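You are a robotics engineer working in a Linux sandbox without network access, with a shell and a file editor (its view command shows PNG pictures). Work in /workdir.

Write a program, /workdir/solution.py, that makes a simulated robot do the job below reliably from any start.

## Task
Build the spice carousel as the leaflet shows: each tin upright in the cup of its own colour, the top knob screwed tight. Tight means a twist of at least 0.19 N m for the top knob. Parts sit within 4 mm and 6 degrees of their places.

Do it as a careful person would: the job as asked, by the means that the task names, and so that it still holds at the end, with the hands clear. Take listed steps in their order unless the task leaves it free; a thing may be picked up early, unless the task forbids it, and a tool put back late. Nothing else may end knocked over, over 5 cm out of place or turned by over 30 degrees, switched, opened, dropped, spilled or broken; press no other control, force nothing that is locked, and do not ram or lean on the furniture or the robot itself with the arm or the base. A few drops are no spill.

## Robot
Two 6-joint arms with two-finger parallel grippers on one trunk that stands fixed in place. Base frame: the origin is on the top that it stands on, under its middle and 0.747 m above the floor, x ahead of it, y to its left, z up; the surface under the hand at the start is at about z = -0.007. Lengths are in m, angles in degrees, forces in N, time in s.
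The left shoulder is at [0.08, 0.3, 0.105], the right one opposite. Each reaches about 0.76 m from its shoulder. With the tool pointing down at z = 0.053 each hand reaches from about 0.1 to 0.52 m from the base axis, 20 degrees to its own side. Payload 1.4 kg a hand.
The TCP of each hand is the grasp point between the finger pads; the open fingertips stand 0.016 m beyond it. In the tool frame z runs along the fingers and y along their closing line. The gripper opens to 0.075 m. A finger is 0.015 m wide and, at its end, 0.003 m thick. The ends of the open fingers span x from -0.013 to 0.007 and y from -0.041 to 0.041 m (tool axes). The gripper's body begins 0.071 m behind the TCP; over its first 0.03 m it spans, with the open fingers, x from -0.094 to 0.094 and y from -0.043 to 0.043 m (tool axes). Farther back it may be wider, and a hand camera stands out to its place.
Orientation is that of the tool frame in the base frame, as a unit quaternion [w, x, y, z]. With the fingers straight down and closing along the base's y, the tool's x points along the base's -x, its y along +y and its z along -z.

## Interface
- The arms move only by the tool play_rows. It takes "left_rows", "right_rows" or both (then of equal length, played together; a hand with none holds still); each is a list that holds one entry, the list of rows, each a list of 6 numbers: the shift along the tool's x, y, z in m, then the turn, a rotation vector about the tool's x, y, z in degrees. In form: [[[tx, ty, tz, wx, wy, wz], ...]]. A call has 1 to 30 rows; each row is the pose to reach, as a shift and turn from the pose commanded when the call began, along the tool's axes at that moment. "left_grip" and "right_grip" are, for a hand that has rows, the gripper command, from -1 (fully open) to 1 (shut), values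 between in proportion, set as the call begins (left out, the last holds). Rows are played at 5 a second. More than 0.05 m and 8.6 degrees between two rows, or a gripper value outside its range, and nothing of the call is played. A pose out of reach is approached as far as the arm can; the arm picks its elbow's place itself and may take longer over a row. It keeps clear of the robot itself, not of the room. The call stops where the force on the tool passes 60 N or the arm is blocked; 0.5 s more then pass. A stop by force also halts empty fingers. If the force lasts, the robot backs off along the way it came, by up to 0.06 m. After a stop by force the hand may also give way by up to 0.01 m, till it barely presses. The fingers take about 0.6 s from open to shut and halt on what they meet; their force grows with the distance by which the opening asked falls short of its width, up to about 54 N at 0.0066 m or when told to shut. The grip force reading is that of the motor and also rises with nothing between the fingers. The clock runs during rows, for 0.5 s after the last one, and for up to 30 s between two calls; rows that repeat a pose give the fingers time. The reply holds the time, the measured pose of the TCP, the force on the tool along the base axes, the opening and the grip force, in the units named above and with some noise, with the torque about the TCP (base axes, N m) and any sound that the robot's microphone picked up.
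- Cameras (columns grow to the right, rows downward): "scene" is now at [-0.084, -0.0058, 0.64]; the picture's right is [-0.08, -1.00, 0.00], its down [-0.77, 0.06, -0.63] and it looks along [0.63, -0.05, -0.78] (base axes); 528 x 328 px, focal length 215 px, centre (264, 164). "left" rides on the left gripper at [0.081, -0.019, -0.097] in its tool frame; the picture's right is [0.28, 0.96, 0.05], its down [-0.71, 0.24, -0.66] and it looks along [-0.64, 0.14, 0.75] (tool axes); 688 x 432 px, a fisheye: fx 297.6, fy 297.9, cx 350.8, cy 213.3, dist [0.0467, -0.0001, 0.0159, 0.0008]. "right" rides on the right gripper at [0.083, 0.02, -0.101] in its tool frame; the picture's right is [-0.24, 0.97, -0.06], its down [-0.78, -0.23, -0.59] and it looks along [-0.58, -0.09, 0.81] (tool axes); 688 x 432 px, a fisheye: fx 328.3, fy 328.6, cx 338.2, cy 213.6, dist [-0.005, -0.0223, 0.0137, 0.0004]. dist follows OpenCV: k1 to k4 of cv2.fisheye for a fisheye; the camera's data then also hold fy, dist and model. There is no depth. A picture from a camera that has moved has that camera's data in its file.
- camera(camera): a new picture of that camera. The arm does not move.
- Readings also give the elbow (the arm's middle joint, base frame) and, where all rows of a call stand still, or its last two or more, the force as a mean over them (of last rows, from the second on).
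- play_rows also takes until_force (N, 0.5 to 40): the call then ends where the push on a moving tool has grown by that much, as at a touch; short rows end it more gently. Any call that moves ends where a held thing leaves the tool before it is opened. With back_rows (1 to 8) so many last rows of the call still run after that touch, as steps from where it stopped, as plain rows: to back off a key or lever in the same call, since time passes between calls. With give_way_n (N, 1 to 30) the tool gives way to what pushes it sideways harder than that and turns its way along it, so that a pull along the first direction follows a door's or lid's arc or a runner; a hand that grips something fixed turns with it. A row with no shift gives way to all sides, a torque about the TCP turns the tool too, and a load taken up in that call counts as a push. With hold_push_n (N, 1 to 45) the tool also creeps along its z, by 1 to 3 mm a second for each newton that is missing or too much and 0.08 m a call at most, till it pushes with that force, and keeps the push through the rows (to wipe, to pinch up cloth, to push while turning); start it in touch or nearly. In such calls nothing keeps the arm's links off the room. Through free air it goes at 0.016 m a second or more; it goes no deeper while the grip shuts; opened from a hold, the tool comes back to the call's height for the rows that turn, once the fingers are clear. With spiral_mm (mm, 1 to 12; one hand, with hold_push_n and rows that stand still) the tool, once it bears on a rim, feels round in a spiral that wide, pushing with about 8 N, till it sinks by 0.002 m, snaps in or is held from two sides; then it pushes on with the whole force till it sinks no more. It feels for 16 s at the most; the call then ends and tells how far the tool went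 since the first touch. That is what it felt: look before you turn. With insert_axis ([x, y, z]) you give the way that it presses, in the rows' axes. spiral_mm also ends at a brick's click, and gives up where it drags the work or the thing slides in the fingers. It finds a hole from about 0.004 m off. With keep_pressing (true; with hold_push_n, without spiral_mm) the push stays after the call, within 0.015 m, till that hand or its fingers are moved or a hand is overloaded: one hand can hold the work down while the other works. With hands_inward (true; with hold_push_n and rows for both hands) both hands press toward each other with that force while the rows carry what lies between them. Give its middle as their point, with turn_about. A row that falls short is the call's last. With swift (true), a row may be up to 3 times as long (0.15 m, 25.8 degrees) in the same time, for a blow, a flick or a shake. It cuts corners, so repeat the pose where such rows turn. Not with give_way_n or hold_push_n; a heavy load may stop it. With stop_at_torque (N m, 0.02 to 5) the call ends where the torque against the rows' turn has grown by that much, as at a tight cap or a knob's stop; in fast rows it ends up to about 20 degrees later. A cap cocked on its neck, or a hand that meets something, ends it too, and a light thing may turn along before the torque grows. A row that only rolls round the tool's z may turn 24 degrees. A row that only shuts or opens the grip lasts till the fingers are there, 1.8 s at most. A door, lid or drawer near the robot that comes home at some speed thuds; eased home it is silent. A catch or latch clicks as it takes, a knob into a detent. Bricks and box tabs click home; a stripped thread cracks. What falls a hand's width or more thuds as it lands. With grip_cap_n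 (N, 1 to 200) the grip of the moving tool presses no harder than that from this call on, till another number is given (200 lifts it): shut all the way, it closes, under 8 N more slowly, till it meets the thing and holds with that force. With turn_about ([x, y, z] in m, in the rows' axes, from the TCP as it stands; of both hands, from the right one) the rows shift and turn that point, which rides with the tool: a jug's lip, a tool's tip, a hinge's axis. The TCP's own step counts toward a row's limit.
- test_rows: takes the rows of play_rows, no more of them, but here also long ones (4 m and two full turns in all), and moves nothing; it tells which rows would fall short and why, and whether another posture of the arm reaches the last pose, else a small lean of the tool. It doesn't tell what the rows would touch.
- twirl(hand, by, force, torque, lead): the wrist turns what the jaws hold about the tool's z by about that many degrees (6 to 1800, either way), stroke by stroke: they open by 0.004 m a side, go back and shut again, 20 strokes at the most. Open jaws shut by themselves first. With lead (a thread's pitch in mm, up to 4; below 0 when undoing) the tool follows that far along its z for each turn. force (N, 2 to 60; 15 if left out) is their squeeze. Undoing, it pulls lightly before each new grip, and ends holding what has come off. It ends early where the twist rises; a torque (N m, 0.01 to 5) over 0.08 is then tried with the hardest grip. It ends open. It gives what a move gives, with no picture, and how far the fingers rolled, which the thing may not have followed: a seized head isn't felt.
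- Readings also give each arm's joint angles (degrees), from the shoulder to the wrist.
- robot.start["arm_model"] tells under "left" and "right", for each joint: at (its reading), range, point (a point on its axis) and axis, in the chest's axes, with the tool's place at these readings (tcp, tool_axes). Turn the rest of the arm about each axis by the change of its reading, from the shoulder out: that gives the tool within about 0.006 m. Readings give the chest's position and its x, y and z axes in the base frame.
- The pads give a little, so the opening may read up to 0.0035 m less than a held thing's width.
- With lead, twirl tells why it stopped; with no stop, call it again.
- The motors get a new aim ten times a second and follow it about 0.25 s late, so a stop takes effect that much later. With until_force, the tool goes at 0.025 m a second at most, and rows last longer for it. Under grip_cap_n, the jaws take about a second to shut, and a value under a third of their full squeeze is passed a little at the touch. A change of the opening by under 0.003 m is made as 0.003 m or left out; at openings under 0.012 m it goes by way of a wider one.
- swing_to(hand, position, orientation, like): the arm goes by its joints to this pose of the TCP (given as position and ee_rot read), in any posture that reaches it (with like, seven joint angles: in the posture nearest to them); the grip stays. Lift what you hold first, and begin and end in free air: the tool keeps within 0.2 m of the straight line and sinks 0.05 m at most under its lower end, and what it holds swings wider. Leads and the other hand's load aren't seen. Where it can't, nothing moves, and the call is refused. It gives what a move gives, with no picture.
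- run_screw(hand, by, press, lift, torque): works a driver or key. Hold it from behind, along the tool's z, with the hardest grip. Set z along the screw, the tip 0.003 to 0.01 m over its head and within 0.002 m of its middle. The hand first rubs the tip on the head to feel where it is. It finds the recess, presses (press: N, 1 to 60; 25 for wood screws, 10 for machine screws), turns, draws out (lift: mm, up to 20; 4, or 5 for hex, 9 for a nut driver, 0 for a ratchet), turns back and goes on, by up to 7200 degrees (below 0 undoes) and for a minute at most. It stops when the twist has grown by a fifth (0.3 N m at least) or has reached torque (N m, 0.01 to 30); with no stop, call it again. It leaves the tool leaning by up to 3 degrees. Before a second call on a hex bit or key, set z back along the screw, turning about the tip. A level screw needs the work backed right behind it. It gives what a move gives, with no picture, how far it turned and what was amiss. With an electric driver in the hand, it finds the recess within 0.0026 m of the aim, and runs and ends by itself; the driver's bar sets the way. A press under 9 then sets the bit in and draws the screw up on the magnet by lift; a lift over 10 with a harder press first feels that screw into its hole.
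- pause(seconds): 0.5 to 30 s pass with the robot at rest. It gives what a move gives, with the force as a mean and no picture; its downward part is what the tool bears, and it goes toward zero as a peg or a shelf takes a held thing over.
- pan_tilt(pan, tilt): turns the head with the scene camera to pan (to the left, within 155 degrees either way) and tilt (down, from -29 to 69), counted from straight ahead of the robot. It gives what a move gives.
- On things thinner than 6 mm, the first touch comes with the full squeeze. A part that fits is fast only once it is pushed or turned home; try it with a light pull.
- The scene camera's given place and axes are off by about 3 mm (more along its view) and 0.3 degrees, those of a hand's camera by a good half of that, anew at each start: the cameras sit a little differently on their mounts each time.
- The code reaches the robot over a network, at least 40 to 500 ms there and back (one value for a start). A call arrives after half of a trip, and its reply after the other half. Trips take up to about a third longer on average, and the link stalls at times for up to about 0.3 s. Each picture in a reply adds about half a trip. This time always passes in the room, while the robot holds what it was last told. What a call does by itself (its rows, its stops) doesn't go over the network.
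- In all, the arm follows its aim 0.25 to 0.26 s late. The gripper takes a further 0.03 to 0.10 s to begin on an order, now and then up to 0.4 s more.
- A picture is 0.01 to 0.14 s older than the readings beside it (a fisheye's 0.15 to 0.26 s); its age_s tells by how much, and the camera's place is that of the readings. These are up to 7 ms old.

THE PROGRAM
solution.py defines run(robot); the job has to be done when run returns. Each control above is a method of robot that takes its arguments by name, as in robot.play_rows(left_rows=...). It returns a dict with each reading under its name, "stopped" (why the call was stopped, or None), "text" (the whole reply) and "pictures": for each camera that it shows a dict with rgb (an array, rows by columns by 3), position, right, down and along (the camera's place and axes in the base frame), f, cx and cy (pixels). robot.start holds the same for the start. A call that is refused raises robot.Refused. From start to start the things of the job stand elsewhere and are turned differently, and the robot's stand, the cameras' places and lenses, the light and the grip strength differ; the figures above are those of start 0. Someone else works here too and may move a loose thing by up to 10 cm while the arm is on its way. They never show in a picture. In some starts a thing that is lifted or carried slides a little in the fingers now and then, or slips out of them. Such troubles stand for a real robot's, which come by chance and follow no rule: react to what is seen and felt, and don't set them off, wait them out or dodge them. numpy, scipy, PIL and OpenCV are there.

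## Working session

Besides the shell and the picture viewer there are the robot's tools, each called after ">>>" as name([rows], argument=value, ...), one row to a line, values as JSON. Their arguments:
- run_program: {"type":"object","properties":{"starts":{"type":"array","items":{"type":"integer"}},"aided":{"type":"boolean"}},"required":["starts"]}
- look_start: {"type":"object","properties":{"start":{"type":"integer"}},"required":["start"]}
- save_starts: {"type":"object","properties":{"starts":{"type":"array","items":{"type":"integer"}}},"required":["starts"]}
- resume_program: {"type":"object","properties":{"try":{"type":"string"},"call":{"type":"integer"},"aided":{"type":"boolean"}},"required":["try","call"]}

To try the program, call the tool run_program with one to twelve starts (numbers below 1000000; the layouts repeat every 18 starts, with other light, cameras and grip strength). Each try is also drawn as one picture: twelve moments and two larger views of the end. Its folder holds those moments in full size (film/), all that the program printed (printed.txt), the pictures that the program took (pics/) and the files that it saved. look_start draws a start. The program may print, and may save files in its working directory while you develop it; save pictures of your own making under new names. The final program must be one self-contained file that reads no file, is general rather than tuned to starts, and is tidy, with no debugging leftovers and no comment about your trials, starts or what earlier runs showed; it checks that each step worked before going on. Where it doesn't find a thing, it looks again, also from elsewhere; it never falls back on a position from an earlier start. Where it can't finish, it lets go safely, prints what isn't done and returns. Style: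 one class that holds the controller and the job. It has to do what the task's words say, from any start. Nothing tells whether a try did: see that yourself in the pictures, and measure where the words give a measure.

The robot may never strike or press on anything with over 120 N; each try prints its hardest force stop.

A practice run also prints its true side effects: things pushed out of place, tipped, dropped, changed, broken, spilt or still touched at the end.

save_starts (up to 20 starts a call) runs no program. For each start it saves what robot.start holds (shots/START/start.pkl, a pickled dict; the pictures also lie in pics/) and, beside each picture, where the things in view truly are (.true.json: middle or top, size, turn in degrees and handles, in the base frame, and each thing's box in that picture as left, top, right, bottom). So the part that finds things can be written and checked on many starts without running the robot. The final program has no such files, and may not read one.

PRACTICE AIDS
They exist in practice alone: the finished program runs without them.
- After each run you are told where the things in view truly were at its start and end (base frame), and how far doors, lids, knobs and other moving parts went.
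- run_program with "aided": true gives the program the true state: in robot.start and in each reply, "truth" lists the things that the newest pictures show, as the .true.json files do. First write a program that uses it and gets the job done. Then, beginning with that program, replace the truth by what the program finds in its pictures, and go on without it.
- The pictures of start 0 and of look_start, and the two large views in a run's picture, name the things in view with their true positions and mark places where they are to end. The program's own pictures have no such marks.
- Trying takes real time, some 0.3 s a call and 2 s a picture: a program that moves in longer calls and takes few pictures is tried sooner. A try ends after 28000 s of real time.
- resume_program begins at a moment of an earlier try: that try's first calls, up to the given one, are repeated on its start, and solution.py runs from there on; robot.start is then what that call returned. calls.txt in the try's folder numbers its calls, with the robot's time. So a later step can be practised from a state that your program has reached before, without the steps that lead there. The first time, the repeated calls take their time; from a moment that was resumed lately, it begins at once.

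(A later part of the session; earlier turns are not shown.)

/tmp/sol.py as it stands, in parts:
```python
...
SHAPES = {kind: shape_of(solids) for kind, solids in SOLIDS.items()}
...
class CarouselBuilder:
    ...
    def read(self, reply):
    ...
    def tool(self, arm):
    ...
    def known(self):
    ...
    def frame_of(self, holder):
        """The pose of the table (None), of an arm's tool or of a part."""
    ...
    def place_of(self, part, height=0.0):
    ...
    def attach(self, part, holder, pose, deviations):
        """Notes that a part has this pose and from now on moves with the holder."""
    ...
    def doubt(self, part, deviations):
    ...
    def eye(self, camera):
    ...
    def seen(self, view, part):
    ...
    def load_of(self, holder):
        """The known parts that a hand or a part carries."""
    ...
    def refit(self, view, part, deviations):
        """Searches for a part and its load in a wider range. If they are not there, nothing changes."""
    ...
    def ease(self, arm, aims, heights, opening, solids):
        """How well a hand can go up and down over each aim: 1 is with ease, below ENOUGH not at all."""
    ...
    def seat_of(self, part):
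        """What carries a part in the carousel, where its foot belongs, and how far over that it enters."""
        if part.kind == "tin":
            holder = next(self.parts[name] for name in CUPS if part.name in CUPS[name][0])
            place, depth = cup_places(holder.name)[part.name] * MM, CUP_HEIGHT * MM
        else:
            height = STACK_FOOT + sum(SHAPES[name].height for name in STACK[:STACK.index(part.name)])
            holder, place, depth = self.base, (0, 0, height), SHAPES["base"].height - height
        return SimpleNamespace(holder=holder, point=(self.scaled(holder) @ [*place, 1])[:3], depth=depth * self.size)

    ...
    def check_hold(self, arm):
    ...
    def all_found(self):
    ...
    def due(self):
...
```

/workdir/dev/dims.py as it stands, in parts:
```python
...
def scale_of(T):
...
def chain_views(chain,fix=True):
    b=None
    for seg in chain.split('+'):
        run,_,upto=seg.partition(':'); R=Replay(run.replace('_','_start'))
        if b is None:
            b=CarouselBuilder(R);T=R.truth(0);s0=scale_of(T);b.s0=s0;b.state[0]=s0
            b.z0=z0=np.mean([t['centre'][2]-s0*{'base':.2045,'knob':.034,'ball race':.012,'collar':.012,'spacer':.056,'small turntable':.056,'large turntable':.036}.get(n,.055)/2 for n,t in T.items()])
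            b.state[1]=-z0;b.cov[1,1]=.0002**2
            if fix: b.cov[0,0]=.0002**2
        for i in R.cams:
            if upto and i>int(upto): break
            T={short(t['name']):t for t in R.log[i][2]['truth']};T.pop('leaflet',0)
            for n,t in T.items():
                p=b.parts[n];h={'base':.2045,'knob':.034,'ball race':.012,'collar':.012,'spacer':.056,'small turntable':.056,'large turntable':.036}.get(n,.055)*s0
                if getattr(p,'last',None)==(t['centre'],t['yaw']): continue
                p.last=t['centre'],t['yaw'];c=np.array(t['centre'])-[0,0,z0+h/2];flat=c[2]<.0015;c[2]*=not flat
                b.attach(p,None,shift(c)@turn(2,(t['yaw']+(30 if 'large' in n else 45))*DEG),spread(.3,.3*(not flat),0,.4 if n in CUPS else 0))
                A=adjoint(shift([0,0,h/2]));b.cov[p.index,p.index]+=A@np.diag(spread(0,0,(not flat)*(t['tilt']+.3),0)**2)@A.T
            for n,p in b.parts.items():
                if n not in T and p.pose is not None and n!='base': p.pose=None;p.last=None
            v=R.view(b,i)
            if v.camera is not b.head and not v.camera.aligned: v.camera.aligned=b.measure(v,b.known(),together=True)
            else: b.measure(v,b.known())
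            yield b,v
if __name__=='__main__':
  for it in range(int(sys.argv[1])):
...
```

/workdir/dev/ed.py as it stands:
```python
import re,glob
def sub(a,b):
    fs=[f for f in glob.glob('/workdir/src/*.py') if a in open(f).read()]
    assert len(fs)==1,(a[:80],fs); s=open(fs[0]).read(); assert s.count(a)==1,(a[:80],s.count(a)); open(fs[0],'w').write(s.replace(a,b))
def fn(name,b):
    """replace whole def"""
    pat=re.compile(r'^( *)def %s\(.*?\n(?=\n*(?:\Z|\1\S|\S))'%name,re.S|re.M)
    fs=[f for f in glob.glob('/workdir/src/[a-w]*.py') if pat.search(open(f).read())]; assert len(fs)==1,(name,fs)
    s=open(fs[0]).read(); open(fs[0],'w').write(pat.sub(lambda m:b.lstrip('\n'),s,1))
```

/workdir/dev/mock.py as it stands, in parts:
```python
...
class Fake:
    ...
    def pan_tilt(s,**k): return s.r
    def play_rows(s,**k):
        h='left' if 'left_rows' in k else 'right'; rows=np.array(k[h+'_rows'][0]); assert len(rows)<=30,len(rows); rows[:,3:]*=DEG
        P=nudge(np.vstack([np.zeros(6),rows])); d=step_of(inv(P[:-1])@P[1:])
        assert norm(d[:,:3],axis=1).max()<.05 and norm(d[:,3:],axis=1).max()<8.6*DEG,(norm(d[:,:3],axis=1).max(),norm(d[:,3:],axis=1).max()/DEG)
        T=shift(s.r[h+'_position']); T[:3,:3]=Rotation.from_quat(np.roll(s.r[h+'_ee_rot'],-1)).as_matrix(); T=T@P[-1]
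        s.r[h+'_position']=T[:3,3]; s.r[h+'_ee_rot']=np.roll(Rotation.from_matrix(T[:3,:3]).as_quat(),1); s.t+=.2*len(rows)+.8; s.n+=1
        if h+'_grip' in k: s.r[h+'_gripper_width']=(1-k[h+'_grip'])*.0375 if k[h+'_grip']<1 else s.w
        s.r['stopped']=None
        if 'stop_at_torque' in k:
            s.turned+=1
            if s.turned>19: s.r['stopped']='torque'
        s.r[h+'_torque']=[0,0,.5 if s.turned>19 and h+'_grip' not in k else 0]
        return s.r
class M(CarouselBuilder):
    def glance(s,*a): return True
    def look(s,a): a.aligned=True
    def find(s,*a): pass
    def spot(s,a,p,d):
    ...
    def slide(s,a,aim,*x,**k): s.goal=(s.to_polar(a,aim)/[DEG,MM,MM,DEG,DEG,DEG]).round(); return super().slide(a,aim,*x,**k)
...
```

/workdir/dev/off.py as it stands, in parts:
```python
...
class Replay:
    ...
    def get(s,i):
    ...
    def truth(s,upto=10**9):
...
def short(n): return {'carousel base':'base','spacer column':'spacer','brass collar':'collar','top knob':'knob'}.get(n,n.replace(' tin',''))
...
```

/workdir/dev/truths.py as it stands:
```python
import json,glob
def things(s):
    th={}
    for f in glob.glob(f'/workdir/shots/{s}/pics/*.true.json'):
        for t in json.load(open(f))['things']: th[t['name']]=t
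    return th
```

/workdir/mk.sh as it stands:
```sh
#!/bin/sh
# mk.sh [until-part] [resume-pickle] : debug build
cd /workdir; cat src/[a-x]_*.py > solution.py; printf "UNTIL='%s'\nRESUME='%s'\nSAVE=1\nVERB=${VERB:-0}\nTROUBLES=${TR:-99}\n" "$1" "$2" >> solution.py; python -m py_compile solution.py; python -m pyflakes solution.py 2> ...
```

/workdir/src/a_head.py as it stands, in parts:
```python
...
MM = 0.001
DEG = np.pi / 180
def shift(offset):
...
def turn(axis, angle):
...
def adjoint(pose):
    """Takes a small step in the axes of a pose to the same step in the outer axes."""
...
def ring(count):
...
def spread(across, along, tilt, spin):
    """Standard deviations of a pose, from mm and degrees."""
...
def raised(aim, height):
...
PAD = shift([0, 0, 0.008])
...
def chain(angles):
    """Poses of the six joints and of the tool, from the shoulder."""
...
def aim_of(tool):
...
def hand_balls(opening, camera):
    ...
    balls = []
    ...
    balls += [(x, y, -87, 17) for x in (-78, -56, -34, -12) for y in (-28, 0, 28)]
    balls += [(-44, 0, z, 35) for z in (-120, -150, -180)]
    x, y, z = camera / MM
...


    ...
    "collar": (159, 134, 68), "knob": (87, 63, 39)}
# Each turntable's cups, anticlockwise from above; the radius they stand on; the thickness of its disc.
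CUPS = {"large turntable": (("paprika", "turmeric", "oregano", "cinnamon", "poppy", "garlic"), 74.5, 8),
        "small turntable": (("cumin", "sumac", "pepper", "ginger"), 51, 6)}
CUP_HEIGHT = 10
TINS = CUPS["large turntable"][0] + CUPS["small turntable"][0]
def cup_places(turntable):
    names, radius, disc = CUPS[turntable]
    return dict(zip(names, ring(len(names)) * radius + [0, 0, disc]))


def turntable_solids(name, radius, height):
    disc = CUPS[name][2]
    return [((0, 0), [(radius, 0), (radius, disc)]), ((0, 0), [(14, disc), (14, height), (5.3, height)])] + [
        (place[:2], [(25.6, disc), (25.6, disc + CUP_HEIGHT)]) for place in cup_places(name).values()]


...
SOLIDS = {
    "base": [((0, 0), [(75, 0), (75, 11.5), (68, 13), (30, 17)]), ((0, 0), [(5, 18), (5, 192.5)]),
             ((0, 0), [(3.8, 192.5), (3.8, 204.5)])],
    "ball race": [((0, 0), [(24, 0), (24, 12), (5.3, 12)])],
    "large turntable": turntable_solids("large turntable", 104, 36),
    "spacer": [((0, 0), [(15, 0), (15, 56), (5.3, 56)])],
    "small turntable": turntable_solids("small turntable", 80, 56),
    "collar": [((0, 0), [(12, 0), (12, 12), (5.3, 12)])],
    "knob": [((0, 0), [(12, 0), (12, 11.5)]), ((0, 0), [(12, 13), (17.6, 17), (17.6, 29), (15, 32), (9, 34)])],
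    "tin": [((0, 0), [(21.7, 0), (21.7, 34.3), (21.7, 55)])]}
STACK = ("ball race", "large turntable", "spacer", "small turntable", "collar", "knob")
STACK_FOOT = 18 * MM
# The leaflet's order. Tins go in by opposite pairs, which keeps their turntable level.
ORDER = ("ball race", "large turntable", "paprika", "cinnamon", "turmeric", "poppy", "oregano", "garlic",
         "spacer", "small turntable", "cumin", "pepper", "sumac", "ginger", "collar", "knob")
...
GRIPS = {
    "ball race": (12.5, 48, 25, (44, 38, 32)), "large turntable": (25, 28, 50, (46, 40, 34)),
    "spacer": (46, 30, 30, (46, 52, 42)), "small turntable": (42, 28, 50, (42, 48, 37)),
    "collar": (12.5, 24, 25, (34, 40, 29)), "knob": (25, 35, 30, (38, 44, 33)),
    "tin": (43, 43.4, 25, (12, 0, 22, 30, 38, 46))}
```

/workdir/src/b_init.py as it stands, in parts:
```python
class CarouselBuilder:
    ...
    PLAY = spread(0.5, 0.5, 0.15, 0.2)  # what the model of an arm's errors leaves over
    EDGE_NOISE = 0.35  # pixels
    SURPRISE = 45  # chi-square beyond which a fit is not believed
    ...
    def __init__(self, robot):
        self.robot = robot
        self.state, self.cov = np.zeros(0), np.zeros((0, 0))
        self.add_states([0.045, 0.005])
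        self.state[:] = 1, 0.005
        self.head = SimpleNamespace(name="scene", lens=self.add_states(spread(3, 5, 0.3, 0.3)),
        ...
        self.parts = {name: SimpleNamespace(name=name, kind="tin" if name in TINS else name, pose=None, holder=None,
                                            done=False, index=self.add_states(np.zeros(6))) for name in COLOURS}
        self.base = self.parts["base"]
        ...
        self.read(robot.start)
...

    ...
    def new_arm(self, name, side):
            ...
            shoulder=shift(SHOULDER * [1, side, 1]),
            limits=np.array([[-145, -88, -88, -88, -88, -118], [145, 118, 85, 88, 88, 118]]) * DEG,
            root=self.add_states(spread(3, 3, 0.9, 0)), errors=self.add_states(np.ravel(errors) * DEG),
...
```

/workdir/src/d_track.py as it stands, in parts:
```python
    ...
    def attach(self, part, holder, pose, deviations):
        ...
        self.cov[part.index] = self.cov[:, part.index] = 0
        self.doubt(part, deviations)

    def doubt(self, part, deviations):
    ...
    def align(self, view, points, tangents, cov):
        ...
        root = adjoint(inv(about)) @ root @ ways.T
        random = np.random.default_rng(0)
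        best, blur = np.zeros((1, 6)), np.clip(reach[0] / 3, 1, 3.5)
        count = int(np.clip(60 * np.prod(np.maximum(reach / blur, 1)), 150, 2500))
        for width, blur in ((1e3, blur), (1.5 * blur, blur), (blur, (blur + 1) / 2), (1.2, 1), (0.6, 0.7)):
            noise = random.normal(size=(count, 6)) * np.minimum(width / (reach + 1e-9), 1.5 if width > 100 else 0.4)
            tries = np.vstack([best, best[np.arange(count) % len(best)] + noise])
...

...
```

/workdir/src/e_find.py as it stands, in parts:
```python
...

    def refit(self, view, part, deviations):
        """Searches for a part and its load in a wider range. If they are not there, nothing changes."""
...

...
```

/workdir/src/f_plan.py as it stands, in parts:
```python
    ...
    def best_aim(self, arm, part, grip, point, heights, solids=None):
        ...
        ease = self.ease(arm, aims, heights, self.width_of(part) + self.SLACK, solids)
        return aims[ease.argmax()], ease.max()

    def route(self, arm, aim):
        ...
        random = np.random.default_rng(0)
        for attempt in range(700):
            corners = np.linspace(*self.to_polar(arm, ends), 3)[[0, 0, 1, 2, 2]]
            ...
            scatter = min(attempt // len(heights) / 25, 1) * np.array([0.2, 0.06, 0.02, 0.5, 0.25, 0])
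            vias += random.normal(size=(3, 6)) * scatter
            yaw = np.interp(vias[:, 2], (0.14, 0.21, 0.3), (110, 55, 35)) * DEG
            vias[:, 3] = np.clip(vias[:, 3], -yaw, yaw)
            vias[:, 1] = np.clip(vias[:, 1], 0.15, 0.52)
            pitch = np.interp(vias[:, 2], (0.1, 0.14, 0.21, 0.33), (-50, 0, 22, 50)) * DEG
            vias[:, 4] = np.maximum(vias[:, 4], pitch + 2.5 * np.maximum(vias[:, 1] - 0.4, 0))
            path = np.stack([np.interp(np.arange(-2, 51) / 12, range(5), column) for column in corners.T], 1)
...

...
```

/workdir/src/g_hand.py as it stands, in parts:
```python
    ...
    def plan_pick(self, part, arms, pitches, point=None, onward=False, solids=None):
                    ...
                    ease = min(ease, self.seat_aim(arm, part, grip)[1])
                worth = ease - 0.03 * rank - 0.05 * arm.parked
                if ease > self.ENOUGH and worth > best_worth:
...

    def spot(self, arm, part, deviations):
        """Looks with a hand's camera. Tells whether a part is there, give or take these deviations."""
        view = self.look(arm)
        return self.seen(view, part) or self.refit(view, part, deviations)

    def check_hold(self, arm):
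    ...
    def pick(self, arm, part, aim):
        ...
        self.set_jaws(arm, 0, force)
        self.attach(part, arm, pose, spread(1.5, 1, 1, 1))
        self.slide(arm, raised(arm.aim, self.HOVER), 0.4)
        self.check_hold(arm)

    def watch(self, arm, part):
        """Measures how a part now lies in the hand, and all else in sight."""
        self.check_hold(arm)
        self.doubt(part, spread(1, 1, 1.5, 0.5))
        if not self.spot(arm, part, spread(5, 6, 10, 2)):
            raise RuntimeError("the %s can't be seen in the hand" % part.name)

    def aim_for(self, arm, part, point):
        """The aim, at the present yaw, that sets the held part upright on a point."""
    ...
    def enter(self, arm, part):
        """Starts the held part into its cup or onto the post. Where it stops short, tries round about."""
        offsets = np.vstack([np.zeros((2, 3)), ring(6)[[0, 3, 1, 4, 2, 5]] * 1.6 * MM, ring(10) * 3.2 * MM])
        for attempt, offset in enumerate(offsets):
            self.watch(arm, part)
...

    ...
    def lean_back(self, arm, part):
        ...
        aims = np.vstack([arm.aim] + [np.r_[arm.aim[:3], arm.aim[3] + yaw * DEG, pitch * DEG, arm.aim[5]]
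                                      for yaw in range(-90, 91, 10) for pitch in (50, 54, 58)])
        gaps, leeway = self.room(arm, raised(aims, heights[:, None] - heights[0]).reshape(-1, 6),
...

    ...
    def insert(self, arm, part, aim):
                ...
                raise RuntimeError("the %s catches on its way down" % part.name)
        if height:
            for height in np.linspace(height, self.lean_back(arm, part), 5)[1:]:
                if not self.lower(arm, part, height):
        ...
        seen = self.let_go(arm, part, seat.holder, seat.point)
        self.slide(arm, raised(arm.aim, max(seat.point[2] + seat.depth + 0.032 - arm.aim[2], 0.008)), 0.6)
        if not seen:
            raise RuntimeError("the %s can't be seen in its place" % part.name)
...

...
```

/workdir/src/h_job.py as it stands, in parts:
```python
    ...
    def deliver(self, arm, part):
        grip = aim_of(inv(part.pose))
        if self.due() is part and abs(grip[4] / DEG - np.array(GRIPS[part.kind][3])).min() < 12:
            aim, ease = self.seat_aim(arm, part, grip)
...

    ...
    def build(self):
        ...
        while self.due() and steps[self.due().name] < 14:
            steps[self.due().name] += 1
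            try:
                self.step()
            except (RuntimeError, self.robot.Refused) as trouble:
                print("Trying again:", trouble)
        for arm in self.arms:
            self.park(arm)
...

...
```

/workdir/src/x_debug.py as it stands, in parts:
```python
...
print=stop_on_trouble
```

```bash
cd /workdir/dev; sed -i 's/^        for i in R.cams:$/        b.robot=R\n        for i in R.cams:/' dims.py; time OMP_NUM_THREADS=1 python dims.py 3 017_19:68+022_19+023_19 | tail -18
```

```text
base [(0.0, [(74.76, 0), (74.76, 12.19), (68.0, 13.0), (30.0, 17.0)]), (0.0, [(4.94, 17.38), (4.94, 192.5)]), (0.0, [(3.58, 192.5), (3.58, 204.5)])]
ball race [(0.0, [(23.81, 0), (23.81, 11.78), (5.22, 11.77)])]
large turntable [(0.0, [(103.81, 0), (103.81, 6.92)]), (0.0, [(13.94, 6.67), (13.94, 35.77), (5.36, 36.02)]), (74.89, [(25.53, 6.89), (25.53, 17.79)])]
spacer [(0.0, [(14.8, 0), (14.8, 55.4), (5.21, 55.55)])]
small turntable [(0.0, [(79.79, 0), (79.79, 5.64)]), (0.0, [(14.14, 6.41), (14.14, 56.03), (5.24, 56.04)]), (51.01, [(25.57, 6.17), (25.57, 16.68)])]
collar [(0.0, [(11.84, 0), (11.84, 11.58), (5.31, 11.6)])]
knob [(0.0, [(11.92, 0), (11.92, 11.85)]), (0.0, [(12.05, 12.48), (17.83, 17.0), (17.83, 28.22), (15.52, 31.89), (9.05, 34.06)])]
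tin [(0.0, [(21.71, 0), (21.71, 33.59), (21.71, 54.43)])]

base [(0.0, [(74.64, 0), (74.64, 12.34), (68.0, 13.0), (30.0, 17.0)]), (0.0, [(4.92, 16.97), (4.92, 192.5)]), (0.0, [(3.55, 192.5), (3.55, 204.5)])]
ball race [(0.0, [(23.79, 0), (23.79, 11.66), (5.2, 11.65)])]
large turntable [(0.0, [(103.79, 0), (103.79, 6.62)]), (0.0, [(13.93, 6.45), (13.93, 35.72), (5.36, 36.02)]), (74.96, [(25.52, 6.64), (25.52, 17.77)])]
spacer [(0.0, [(14.78, 0), (14.78, 55.32), (5.21, 55.55)])]
small turntable [(0.0, [(79.75, 0), (79.75, 5.64)]), (0.0, [(14.17, 6.54), (14.17, 56.01), (5.24, 55.96)]), (51.0, [(25.57, 6.24), (25.57, 16.92)])]
collar [(0.0, [(11.82, 0), (11.82, 11.52), (5.31, 11.53)])]
knob [(0.0, [(11.91, 0), (11.91, 12.19)]), (0.0, [(12.01, 12.42), (17.84, 17.04), (17.84, 28.09), (15.63, 31.83), (9.11, 34.04)])]
tin [(0.0, [(21.72, 0), (21.72, 33.35), (21.72, 54.21)])]

real	1m17.712s
user	1m14.991s
sys	0m2.483s
```

```bash
cd /workdir/dev; cat > rep.py <<'EOF'
# replay the estimator on logged runs; print relative errors (along, across, z) of held part vs seat
from off import *
from dims import scale_of
HT={'base':.2045,'knob':.034,'ball race':.012,'collar':.012,'spacer':.056,'small turntable':.056,'large turntable':.036}
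def replay(chain,cb=None,init=None):
    b=None;TT={};out=[]
    for seg in chain.split('+'):
        run,_,upto=seg.partition(':'); R=Replay(run.replace('_','_start'))
        if b is None: b=CarouselBuilder(R);s0=b.s0=scale_of(R.truth(0));ns=0;init and init(b)
        b.robot=R
        for i,(n,k,r) in enumerate(R.log[:int(upto or 99999)+1]):
            for t in r.get('truth') or []: TT[short(t['name'])]=t
            if n=='play_rows':
                for a in b.arms:
                    g=k.get(a.name+'_grip');L=b.load_of(a);tip=(b.tool(a)@PAD)[:3,3]
                    if g==1 and not L and not b.parts['knob'].done:
                        p=min(b.known(),key=lambda p:norm(b.place_of(p,GRIPS[p.kind][0]*MM)-tip) if p.kind in GRIPS else 9);f=b.frame_of(p);b.read(r);b.attach(p,a,f,spread(1.5,1,1,1))
                    elif g is not None and g<1 and L:
                        p=L[0];se=b.seat_of(p);near=norm((b.place_of(p)-se.point)[:2])<.01
                        sp=(TT[p.name]['yaw']+(30 if 'large' in p.name else 45))*DEG if p.name in CUPS else 0
                        b.attach(p,se.holder if near else None,shift(se.point if near and p.name!='knob' else b.place_of(p)*[1,1,near])@turn(2,sp),spread(2,2*near,2*near,3));p.done=near;b.doubt(b.base,spread(.5*near,0,0,0))
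                b.read(r)
            elif n=='camera':
                R.i=i
                if k['camera']=='scene': b.glance();continue
                if b.parts['knob'].done: continue
                a=getattr(b,k['camera']);L=b.load_of(a);T={short(t['name']) for t in r.get('truth') or []}
                if not L: v=b.look(a);a.aligned and not b.all_found() and b.find(v);cb and cb(b,v,None,i);continue
                p=L[0];b.doubt(p,spread(1,1,1.5,.5));v=b.look(a);b.seen(v,p) or b.refit(v,p,spread(5,6,10,2));se=b.seat_of(p);h=se.holder;cb and cb(b,v,p,i)
                if norm((b.place_of(p)-se.point)[:2])<.02 and p.name in T and h.name in TT:
                    c=np.array(TT[h.name]['centre']);e=b.place_of(h,HT[h.name]/2)
                    if p.kind=='tin': d=cup_places(h.name)[p.name]*MM*[1,1,0];c=c+turn(2,(TT[h.name]['yaw']+(30 if h.name[0]=='l' else 45))*DEG)[:3,:3]@d*s0;e=np.r_[se.point[:2],e[2]]
                    err=(b.place_of(p,HT.get(p.name,.055)/2)-e)-(TT[p.name]['centre']-c)
                    out.append((p.name,turn(2,-aim_of(b.tool(a))[3])[:3,:3]@err*1000,v.match.get(p.name,0),b.size/s0))
    return b,out
def report(ch):
    b,out=replay(ch);s=ch[:9]+' '
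    for n in ORDER:
        o=[x for x in out if x[0]==n]
        if o: s+='%s(%.1f %.1f %.1f)'%(n[:3],*np.mean([x[1] for x in o],0))+(' m%.2f s%.3f '%o[0][2:] if n in CUPS else ' ')
    return s,out
if __name__=='__main__':
    from multiprocessing import Pool
    A=[]
    for s,o in Pool(2).map(report,sys.argv[1:]):
        os.environ.get('Q') or print(s)
        A+=[('tin' if n in TINS else n,np.mean([x[1] for x in o if x[0]==n],0),[x[3] for x in o if x[0]==n][0]) for n in {x[0] for x in o}]
    if len(sys.argv)>2:
      for k in GRIPS: E=np.array([np.r_[e,100*z-100] for n,e,z in A if n==k]);len(E) and print(k[:6],len(E),'mean',E.mean(0).round(1),'sd',E.std(0).round(1))
EOF
export OMP_NUM_THREADS=1; python rep.py 017_19:68+022_19+023_19
python - <<'EOF'
from ed import *
sub('74.5, 8)','75)');sub('51, 6)}','51)}');sub("the radius they stand on; the thickness of its disc.","and the radius they stand on.")
sub('from above; and','from above, and')
sub('CUP_HEIGHT = 10','DISC, CUP_HEIGHT = 6, 11.7')
sub('names, radius, disc = CUPS','names, radius = CUPS');sub('[0, 0, disc]))','[0, 0, DISC]))')
fn('turntable_solids','''
def turntable_solids(name, radius, height):
    return [((0, 0), [(radius, 0), (radius, DISC)]), ((0, 0), [(14, DISC), (14, height), (5.3, height)])] + [
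        (place[:2], [(25.55, DISC), (25.55, DISC + CUP_HEIGHT)]) for place in cup_places(name).values()]
''')
sub('[(75, 0), (75, 11.5), (68, 13), (30, 17)]), ((0, 0), [(5, 18), (5, 192.5)]','[(74.7, 0), (74.7, 12), (68, 13), (30, 17)]), ((0, 0), [(4.9, 18), (4.9, 192.5)]')
sub('(3.8, 192.5), (3.8, 204.5)','(3.6, 192.5), (3.6, 204.5)')
sub('[(24, 0), (24, 12), (5.3, 12)]','[(23.8, 0), (23.8, 11.8), (5.2, 11.8)]')
sub('104, 36','103.8, 36');sub('80, 56','79.8, 56');sub('[(15, 0), (15, 56), (5.3, 56)]','[(14.8, 0), (14.8, 55.6), (5.2, 55.6)]')
sub('[(12, 0), (12, 12), (5.3, 12)]','[(11.85, 0), (11.85, 11.7), (5.3, 11.7)]')
sub('[(12, 0), (12, 11.5)]), ((0, 0), [(12, 13), (17.6, 17), (17.6, 29), (15, 32), (9, 34)]','[(12, 0), (12, 12)]), ((0, 0), [(12, 12.5), (17.8, 17), (17.8, 28), (15.6, 31.8), (9, 34)]')
sub('(21.7, 34.3), (21.7, 55)','(21.7, 33.6), (21.7, 54.5)')
sub('''STACK = ("ball race", "large turntable", "spacer", "small turntable", "collar", "knob")
STACK_FOOT = 18 * MM
''','''# The parts that go on the post, and how high their feet come to lie (mm).
STACK = {"ball race": 18, "large turntable": 30, "spacer": 66, "small turntable": 122, "collar": 178, "knob": 192.5}
''')
sub('height = STACK_FOOT + sum(SHAPES[name].height for name in STACK[:STACK.index(part.name)])','height = STACK[part.name] * MM')
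EOF
python rep.py 017_19:68+022_19+023_19; grep -n "STACK\|CUP_HEIGHT" mock.py
```

```text
017_19:68 bal(1.0 -0.4 -2.0) lar(-2.0 0.0 -1.8) m0.53 s0.978 pap(0.1 0.5 -0.5) cin(0.8 -1.5 -0.1) tur(1.3 0.6 -0.2) pop(3.0 -0.3 -0.6) ore(1.0 -0.9 0.2) gar(-0.3 0.9 0.1) spa(2.6 0.7 -3.2) sma(-0.4 -0.1 -0.8) m0.47 s0.984 cum(2.7 0.1 -1.5) pep(2.0 -0.1 -2.3) sum(1.8 0.6 -2.1) gin(2.1 -0.3 -1.1) col(2.7 1.0 -2.4) kno(-0.0 0.2 -1.4) 
017_19:68 bal(1.0 -0.0 -2.3) lar(-0.6 0.3 -1.5) m0.61 s0.981 pap(-0.1 0.5 -0.2) cin(0.7 -1.2 -0.7) tur(1.0 0.5 -0.4) pop(2.1 -0.4 -0.4) ore(1.3 -0.7 -0.8) gar(-0.1 1.1 0.3) spa(1.2 1.1 -2.7) sma(-0.0 0.0 -2.4) m0.58 s0.986 cum(1.4 0.6 -0.1) pep(0.9 0.0 -1.7) sum(1.8 0.4 -1.4) gin(1.5 -0.5 0.1) col(0.9 1.1 -1.6) kno(2.4 0.5 -3.1) 
```

```bash
cd /workdir/dev; python - <<'EOF'
from ed import *
sub('''    balls += [(-44, 0, z, 35)''','''    balls += [(-88, y, -77, 8) for y in range(-24, 25, 12)]
    balls += [(-44, 0, z, 35)''')
sub('for pitch in (50, 54, 58)]','for pitch in (50, 54, 56, 58)]')
fn('doubt','''
    def doubt(self, part, deviations, about=np.eye(4)):
        """Notes that a part may have shifted and turned by these deviations, in a frame of its own."""
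        self.cov[part.index, part.index] += adjoint(about) * deviations ** 2 @ adjoint(about).T
''')
sub('''        self.attach(part, arm, pose, spread(1.5, 1, 1, 1))
''','''        self.attach(part, arm, pose, spread(1, 0, 0.5, 1))
        self.doubt(part, 1.5 * self.SLIP, inv(part.pose) @ PAD)
''')
fn('watch','''
    def watch(self, arm, part):
        """Measures how a part now lies in the hand, and all else in sight."""
        self.check_hold(arm)
        self.doubt(part, self.SLIP, inv(part.pose) @ PAD)
        if not self.spot(arm, part, 5 * self.SLIP, inv(part.pose) @ PAD):
            raise RuntimeError("the %s can't be seen in the hand" % part.name)
''')
sub('def spot(self, arm, part, deviations):','def spot(self, arm, part, deviations, about=np.eye(4)):')
sub('or self.refit(view, part, deviations)\n','or self.refit(view, part, deviations, about)\n')
sub('def refit(self, view, part, deviations):','def refit(self, view, part, deviations, about=np.eye(4)):')
sub('        self.doubt(part, deviations)\n        found','        self.doubt(part, deviations, about)\n        found')
sub("    EDGE_NOISE =","    SLIP = np.array([MM, 0.3 * MM, MM, 0.6 * DEG, 2.5 * DEG, 0.6 * DEG])  # how a part shifts between the pads\n    EDGE_NOISE =")
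sub('''        offsets = np.vstack([np.zeros((2, 3)), ring(6)[[0, 3, 1, 4, 2, 5]] * 1.6 * MM, ring(10) * 3.2 * MM])
        for attempt, offset in enumerate(offsets):''','''        offsets = np.vstack([np.zeros(3), ring(6)[[0, 3, 1, 4, 2, 5]], 2 * ring(10)[[0, 5, 1, 6, 9, 4, 2, 7, 8, 3]]])
        for attempt, offset in enumerate(offsets * (1.4 if part.name == "knob" else 2) * MM):''')
EOF
OMP_NUM_THREADS=1 timeout 560 python mock.py 1 0 2>&1 | tail -22 | cut -c1-200; cd ..; TR=3 sh mk.sh ""
```

```text
0 [38. 19.] 1s sim 114 36 ['f.insert(arm, part, aim)', '           ~~~~~~~~~~~^^^^^^^^^^^^^^^^', '  File "/tmp/sol.py", line 1221, in insert', '    self.enter(arm, part)', '    ~~~~~~~~~~^^^^^^^^^^^',
1 [28. 17.] 1s sim 115 36 ['f.insert(arm, part, aim)', '           ~~~~~~~~~~~^^^^^^^^^^^^^^^^', '  File "/tmp/sol.py", line 1221, in insert', '    self.enter(arm, part)', '    ~~~~~~~~~~^^^^^^^^^^^',
2 [33. 16.] 1s sim 138 39 balR44 ['f.insert(arm, part, aim)', '           ~~~~~~~~~~~^^^^^^^^^^^^^^^^', '  File "/tmp/sol.py", line 1221, in insert', '    self.enter(arm, part)', '    ~~~~~~~~~~^^^^^^
3 [23. 17.] 1s sim 115 36 ['f.insert(arm, part, aim)', '           ~~~~~~~~~~~^^^^^^^^^^^^^^^^', '  File "/tmp/sol.py", line 1221, in insert', '    self.enter(arm, part)', '    ~~~~~~~~~~^^^^^^^^^^^',
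4 [30. 12.] 1s sim 113 36 ['f.insert(arm, part, aim)', '           ~~~~~~~~~~~^^^^^^^^^^^^^^^^', '  File "/tmp/sol.py", line 1221, in insert', '    self.enter(arm, part)', '    ~~~~~~~~~~^^^^^^^^^^^',
5 [18.  9.] 1s sim 117 36 ['f.insert(arm, part, aim)', '           ~~~~~~~~~~~^^^^^^^^^^^^^^^^', '  File "/tmp/sol.py", line 1221, in insert', '    self.enter(arm, part)', '    ~~~~~~~~~~^^^^^^^^^^^',
6 [29. 18.] 1s sim 112 36 ['f.insert(arm, part, aim)', '           ~~~~~~~~~~~^^^^^^^^^^^^^^^^', '  File "/tmp/sol.py", line 1221, in insert', '    self.enter(arm, part)', '    ~~~~~~~~~~^^^^^^^^^^^',
7 [23. 16.] 1s sim 116 36 ['f.insert(arm, part, aim)', '           ~~~~~~~~~~~^^^^^^^^^^^^^^^^', '  File "/tmp/sol.py", line 1221, in insert', '    self.enter(arm, part)', '    ~~~~~~~~~~^^^^^^^^^^^',
8 [32. 22.] 1s sim 113 36 ['f.insert(arm, part, aim)', '           ~~~~~~~~~~~^^^^^^^^^^^^^^^^', '  File "/tmp/sol.py", line 1221, in insert', '    self.enter(arm, part)', '    ~~~~~~~~~~^^^^^^^^^^^',
9 [26. 21.] 1s sim 115 36 ['f.insert(arm, part, aim)', '           ~~~~~~~~~~~^^^^^^^^^^^^^^^^', '  File "/tmp/sol.py", line 1221, in insert', '    self.enter(arm, part)', '    ~~~~~~~~~~^^^^^^^^^^^',
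10 [17.  2.] 1s sim 115 36 ['f.insert(arm, part, aim)', '           ~~~~~~~~~~~^^^^^^^^^^^^^^^^', '  File "/tmp/sol.py", line 1221, in insert', '    self.enter(arm, part)', '    ~~~~~~~~~~^^^^^^^^^^^'
11 [27. 12.] 1s sim 115 36 ['f.insert(arm, part, aim)', '           ~~~~~~~~~~~^^^^^^^^^^^^^^^^', '  File "/tmp/sol.py", line 1221, in insert', '    self.enter(arm, part)', '    ~~~~~~~~~~^^^^^^^^^^^'
12 [29. 13.] 1s sim 134 39 balR44 ['f.insert(arm, part, aim)', '           ~~~~~~~~~~~^^^^^^^^^^^^^^^^', '  File "/tmp/sol.py", line 1221, in insert', '    self.enter(arm, part)', '    ~~~~~~~~~~^^^^^
13 [34. 19.] 1s sim 111 36 ['f.insert(arm, part, aim)', '           ~~~~~~~~~~~^^^^^^^^^^^^^^^^', '  File "/tmp/sol.py", line 1221, in insert', '    self.enter(arm, part)', '    ~~~~~~~~~~^^^^^^^^^^^'
14 [28. 16.] 1s sim 136 39 balR44 ['f.insert(arm, part, aim)', '           ~~~~~~~~~~~^^^^^^^^^^^^^^^^', '  File "/tmp/sol.py", line 1221, in insert', '    self.enter(arm, part)', '    ~~~~~~~~~~^^^^^
15 [24. 35.] 1s sim 114 36 ['f.insert(arm, part, aim)', '           ~~~~~~~~~~~^^^^^^^^^^^^^^^^', '  File "/tmp/sol.py", line 1221, in insert', '    self.enter(arm, part)', '    ~~~~~~~~~~^^^^^^^^^^^'
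16 [31. 18.] 1s sim 112 36 ['f.insert(arm, part, aim)', '           ~~~~~~~~~~~^^^^^^^^^^^^^^^^', '  File "/tmp/sol.py", line 1221, in insert', '    self.enter(arm, part)', '    ~~~~~~~~~~^^^^^^^^^^^'
17 [17. 12.] 1s sim 115 36 ['f.insert(arm, part, aim)', '           ~~~~~~~~~~~^^^^^^^^^^^^^^^^', '  File "/tmp/sol.py", line 1221, in insert', '    self.enter(arm, part)', '    ~~~~~~~~~~^^^^^^^^^^^'
```

```bash
cd /workdir/dev; cut -c1-220 mock.py
```

```text
from off import *
from truths import things
import io,contextlib,traceback
class Fake:
    Refused=KeyError
    def __init__(s,n):
        s.start=pickle.load(open(f'/workdir/shots/{n}/start.pkl','rb')); s.r=dict(s.start,stopped=None,text=''); s.t=0; s.n=0; s.turned=0
    def swing_to(s,**k): return s.r
    def pan_tilt(s,**k): return s.r
    def play_rows(s,**k):
        h='left' if 'left_rows' in k else 'right'; rows=np.array(k[h+'_rows'][0]); assert len(rows)<=30,len(rows); rows[:,3:]*=DEG
        P=nudge(np.vstack([np.zeros(6),rows])); d=step_of(inv(P[:-1])@P[1:])
        assert norm(d[:,:3],axis=1).max()<.05 and norm(d[:,3:],axis=1).max()<8.6*DEG,(norm(d[:,:3],axis=1).max(),norm(d[:,3:],axis=1).max()/DEG)
        T=shift(s.r[h+'_position']); T[:3,:3]=Rotation.from_quat(np.roll(s.r[h+'_ee_rot'],-1)).as_matrix(); T=T@P[-1]
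        s.r[h+'_position']=T[:3,3]; s.r[h+'_ee_rot']=np.roll(Rotation.from_matrix(T[:3,:3]).as_quat(),1); s.t+=.2*len(rows)+.8; s.n+=1
        if h+'_grip' in k: s.r[h+'_gripper_width']=(1-k[h+'_grip'])*.0375 if k[h+'_grip']<1 else s.w
        s.r['stopped']=None
        if 'stop_at_torque' in k:
            s.turned+=1
            if s.turned>19: s.r['stopped']='torque'
        s.r[h+'_torque']=[0,0,.5 if s.turned>19 and h+'_grip' not in k else 0]
        return s.r
class M(CarouselBuilder):
    def glance(s,*a): return True
    def look(s,a): a.aligned=True
    def find(s,*a): pass
    def spot(s,a,p,d):
        if p.name=='knob' and p.holder is s.base: p.pose[2,3]=max(p.pose[2,3]-.0007,.19*s.size)
        return True
    def step(s):
        try: super().step()
        except RuntimeError: print('@',s.due().name,[f.name for f in traceback.extract_tb(sys.exc_info()[2])][2:],[(s.to_polar(a,a.aim)/[DEG,MM,MM,DEG,DEG,DEG]).round().tolist() for a in s.arms if not a.parked],s.goal); 
    def route(s,a,aim): s.goal=(s.to_polar(a,aim)/[DEG,MM,MM,DEG,DEG,DEG]).round(); return super().route(a,aim)
    def slide(s,a,aim,*x,**k): s.goal=(s.to_polar(a,aim)/[DEG,MM,MM,DEG,DEG,DEG]).round(); return super().slide(a,aim,*x,**k)
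    def pick(s,a,p,aim): s.robot.w=s.width_of(p); s.o.append('%s%s%.0f'%(p.name[:3],a.name[0].upper(),aim[4]/DEG)); super().pick(a,p,aim)
    def set_down(s,a,p): s.o[-1]+='*'; super().set_down(a,p)
    def lean_back(s,a,p): r=super().lean_back(a,p); s.o[-1]+='>%.0f:%.0f'%(a.aim[4]/DEG,r*1000); return r
def make(n,seed,move):
    rg=np.random.default_rng(seed*100+n); R=Fake(n); b=M(R); b.o=[]; T={short(k):v for k,v in things(n).items()}
    b.state[0]=T['large turntable']['size'][0]/.208
    xs,ys=b.MAP; c=T['base']['centre']
    f=max(t['centre'][0]+t['size'][0]/2 for k,t in T.items() if -.0<t['centre'][1]<.4 and k!='leaflet')+.025
    b.front=np.where((ys>0)&(ys<.42),max(f,.54),.72); b.table=(xs[:,None]<b.front)&(ys>-.45)&(ys<.8)&(xs[:,None]>-.08); b.votes=b.table*2.-1
    def free(p,at):
        O=b.obstacles(p); return (norm(O[:,:2]-at[:2],axis=1)-O[:,2]).min()>SHAPES[p.kind].radius+(.03 if p.name=='knob' else .01) and b.on_table(at[None],int(SHAPES[p.kind].radius*100)+2)[0]
    for k,p in b.parts.items():
        if k in T: p.pose=shift([*T[k]['centre'][:2],0])@turn(2,rg.uniform(0,7))
    p=[p for p in b.parts.values() if p.pose is None][0]
    while p.pose is None:
        at=np.array([rg.uniform(.0,.56),rg.uniform(-.35,.3),0])
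        if free(p,at): p.pose=shift(at)
    for i in range(50*move):
        at=b.place_of(b.base)+ring(36)[rg.integers(36)]*rg.uniform(.04,.1)
        if free(b.base,at): b.base.pose=shift(at); break
    return b
if __name__=='__main__':
  seed,move=int(sys.argv[1]),int(sys.argv[2])
  for n in map(int,sys.argv[3:]) if sys.argv[3:] else range(18):
    b=make(n,seed,move); t=time.time(); f=io.StringIO()
    with contextlib.redirect_stdout(f):
        try: b.build()
        except Exception: print(traceback.format_exc()[-500:])
    o=[x for x in b.o if len(sys.argv)>3 or '*' in x or ':' in x and not x.endswith(':0') or x[3]=='R' and x[:3] in 'bal lar spa sma col kno']
    print(n,(b.place_of(b.base)[:2]*100).round(),'%.0fs'%(time.time()-t),'sim %.0f'%b.robot.t,b.robot.n,*o,list(dict.fromkeys(f.getvalue().replace('Trying again: ','').replace('The carousel is built.','').strip().split('
```

```bash
cd /workdir/dev; sed -i 's/def spot(s,a,p,d)/def spot(s,a,p,*d)/; s/,.19\*s.size/,.1925*s.size/; s/format_exc()\[-500:\]/format_exc()[-120:]/' mock.py; OMP_NUM_THREADS=1 timeout 560 python mock.py 1 0 2>&1 | tail -22 | cut -c1-160
```

```text
0 [38. 19.] 7s sim 1105 505 balL32>56:8 cumL22* ginL12* smaL12* ['']
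1 [28. 17.] 111s sim 747 323 garL12* ["@ sumac ['deliver', 'insert', 'travel', 'route', 'route'] [[-18.0, 262.0, 113.0, -2.0, 46.0, 0.0]] [ 64. 572. 214.  -4.  
2 [33. 16.] 8s sim 1183 498 balR44>56:0 turL12* spaR52>52:0 ['']
3 [23. 17.] 9s sim 1135 484 balL38>56:8 spaR46>46:0 ['']
4 [30. 12.] 8s sim 1259 539 balL32>56:8 cinL12* sumL12* colL-15* knoR12* ['']
5 [18.  9.] 7s sim 1060 470 spaR46>46:0 ['']
6 [29. 18.] 8s sim 1019 458 balL32>56:6 ['']
7 [23. 16.] 11s sim 1149 519 ginL12* colL0* knoR12* ['']
8 [32. 22.] 10s sim 1003 466 colL0* ['']
9 [26. 21.] 9s sim 1166 508 balL38>56:9 colR30* knoR22* ['']
10 [17.  2.] 9s sim 1126 488 sumL12* spaR46>46:0 smaR42>42:0 colR34 ['']
11 [27. 12.] 9s sim 1098 484 knoL12* colR34 ['']
12 [29. 13.] 10s sim 1124 489 balR44>56:0 colL12* spaR46>46:0 ['']
13 [34. 19.] 8s sim 1084 488 balL44>56:3 smaL12* knoR12* ['']
14 [28. 16.] 12s sim 1186 523 balR44>56:0 garL12* colL38* knoR12* ['']
15 [24. 35.] 9s sim 976 458 balL44>56:4 ['']
16 [31. 18.] 6s sim 1047 465 ['']
17 [17. 12.] 12s sim 990 464 balL38>56:4 spaR46>46:0 colR34 knoR33 ['']
```

```bash
cd /workdir/dev; cat t8.py | cut -c1-250
```

```text
from mock import *
b=make(int(sys.argv[3]),int(sys.argv[1]),int(sys.argv[2])); b.rise()
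try:
    while b.due(): b.step()
except RuntimeError as e:
    tb=e.__traceback__
    while tb.tb_next: tb=tb.tb_next
    L=tb.tb_frame.f_locals; print(b.o[-3:])
    if 'end_gaps' in L:
        print(L['end_gaps'],L['end_leeway']/DEG); a=L['arm']
        for e in L['ends']: print([x.round(3) for x in b.room(a,raised(e,np.arange(0,.2,.02)),a.opening,L['solids'],L['load'])])
```

```bash
cd /workdir/dev; sed -i 's/while b.due(): b.step()/while b.due(): CarouselBuilder.step(b)/' t8.py; OMP_NUM_THREADS=1 python t8.py 1 0 1
```

```text
['cumR46', 'pepL30', 'sumR46']
[0.046 0.017] [33.539 30.202]
[array([0.046, 0.051, 0.06 , 0.062, 0.063, 0.065, 0.067, 0.069, 0.071, 0.073]), array([0.585, 0.665, 0.748, 0.801, 0.732, 0.663, 0.594, 0.526, 0.456, 0.384])]
[array([ 0.017, -1.   , -1.   , -1.   , -1.   , -1.   , -1.   , -1.   , -1.   , -1.   ]), array([ 0.527, -1.   , -1.   , -1.   , -1.   , -1.   , -1.   , -1.   , -1.   , -1.   ])]
```

```bash
cd /workdir/dev; python - <<'EOF'
from ed import *
sub('[[-145, -88, -88, -88, -88, -118]','[[-145, -88, -66, -88, -88, -118]')
sub('vias[:, 1] = np.clip(vias[:, 1], 0.15, 0.52)','vias[:, 1] = np.clip(vias[:, 1], 0.15, max(0.52, *corners[::4, 1]))')
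sub('''pitch + 2.5 * np.maximum(vias[:, 1] - 0.4, 0))''','''pitch + 2.5 * np.clip(vias[:, 1] - 0.4, 0, 0.12))''')
sub('''        random = np.random.default_rng(0)
        for attempt in range(700):''','''        for attempt in range(700):''')
sub('vias += random.normal','vias += self.random.normal')
sub('''        random = np.random.default_rng(0)
        best, blur''','''        best, blur''')
sub('noise = random.normal(size=(count, 6)) * np.minimum(width / (reach + 1e-9), 1.5 if width > 100 else 0.4)','noise = self.random.normal(0, np.minimum(width / (reach + 1e-9), 1.5 if width > 100 else 0.4), (count, 6))')
sub('''        self.robot = robot
''','''        self.robot = robot
        self.random = np.random.default_rng(0)
        self.setbacks = 0
''')
sub('done=False, index','done=False, tries=0, index')
sub('''        return aims[ease.argmax()], ease.max()
''','''        best = (ease + self.whim(len(aims)) * (ease > self.ENOUGH)).argmax()
        return aims[best], ease[best]

    def whim(self, count=None):
        """Chance that enters a choice after setbacks, so that what has failed is not just repeated."""
        return self.random.uniform(0, 0.15 * np.clip(self.setbacks - 1, 0, 4), count)
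''')
sub('worth = ease - 0.03 * rank - 0.05 * arm.parked','worth = ease - 0.03 * rank - 0.05 * arm.parked + self.whim()')
sub('''        self.doubt(part, 1.5 * self.SLIP, inv(part.pose) @ PAD)
''','''        self.doubt(part, 1.5 * self.SLIP, inv(part.pose) @ PAD)
        part.tries = 0
''')
sub('''        if self.due() is part and abs(''','''        part.tries += 1
        if self.due() is part and part.tries < 4 and abs(''')
sub('''            steps[self.due().name] += 1
''','''            self.setbacks *= steps[self.due().name] > 0
            steps[self.due().name] += 1
''')
sub('''                print("Trying again:", trouble)
''','''                self.setbacks += 1
                print("Trying again:", trouble)
''')
sub('< 14:','< 20:')
EOF
(OMP_NUM_THREADS=1 timeout 560 python mock.py 2 1 2>&1 | cut -c1-260 | grep -v "\[''\]") & OMP_NUM_THREADS=1 timeout 560 python mock.py 1 0 2>&1 | cut -c1-260 | grep -v "\[''\]"; wait;  cd ..; TR=4 sh mk.sh ""
```

```text
7 [20. 22.] 5s sim 153 55 balL44>56:28 ["@ ball race ['deliver', 'insert', 'slide', 'slide', 'follow'] [[-29.0, 161.0, 92.0, 29.0, 56.0, -0.0]] [-29. 161. 249.  29.  56.  -0.]", 'a pose is out of reach', "@ ball race ['fetch'] [[-29.0, 161.0, 92.0, 29.0, 56.0,
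4 [30. 12.] 11s sim 1267 542 balL32>56:8 cinL12* sumL12* colL-15* knoR12* ["@ collar ['fetch', 'pick', 'pick', 'travel', 'route', 'route'] [[-45.0, 284.0, 203.0, 55.0, 46.0, 0.0]] [-21. 395.  82.  81. -15.   0.]", 'there is no free way for the left hand', "@ c
```

```bash
cd /workdir/dev; python - <<'EOF'
from ed import *
sub('''        if height:
            for height in''','''        upper = arm.aim
        if height:
            for height in''')
sub('''        self.slide(arm, raised(arm.aim, max(seat.point[2] + seat.depth + 0.032 - arm.aim[2], 0.008)), 0.6)
''','''        if arm.aim[2] < upper[2]:
            self.slide(arm, raised(arm.aim, upper[2] - arm.aim[2]), 0.6)
        self.slide(arm, raised(upper, max(seat.point[2] + depth + 0.032, arm.aim[2] + 0.008) - upper[2]), 0.6)
''')
EOF
OMP_NUM_THREADS=1 timeout 560 python mock.py 2 1 7 2>&1 | cut -c1-260; cd ..; TR=4 sh mk.sh ""
```

```text
7 [20. 22.] 9s sim 1068 484 balL44>56:28 larL46>56:7 papR46 cinL12 turR22 popL12 oreL22 garL22 spaL52>50:0 smaL48>48:6 cumR46 pepL38 sumR38 ginL38 colL40 knoL44 ['']
```

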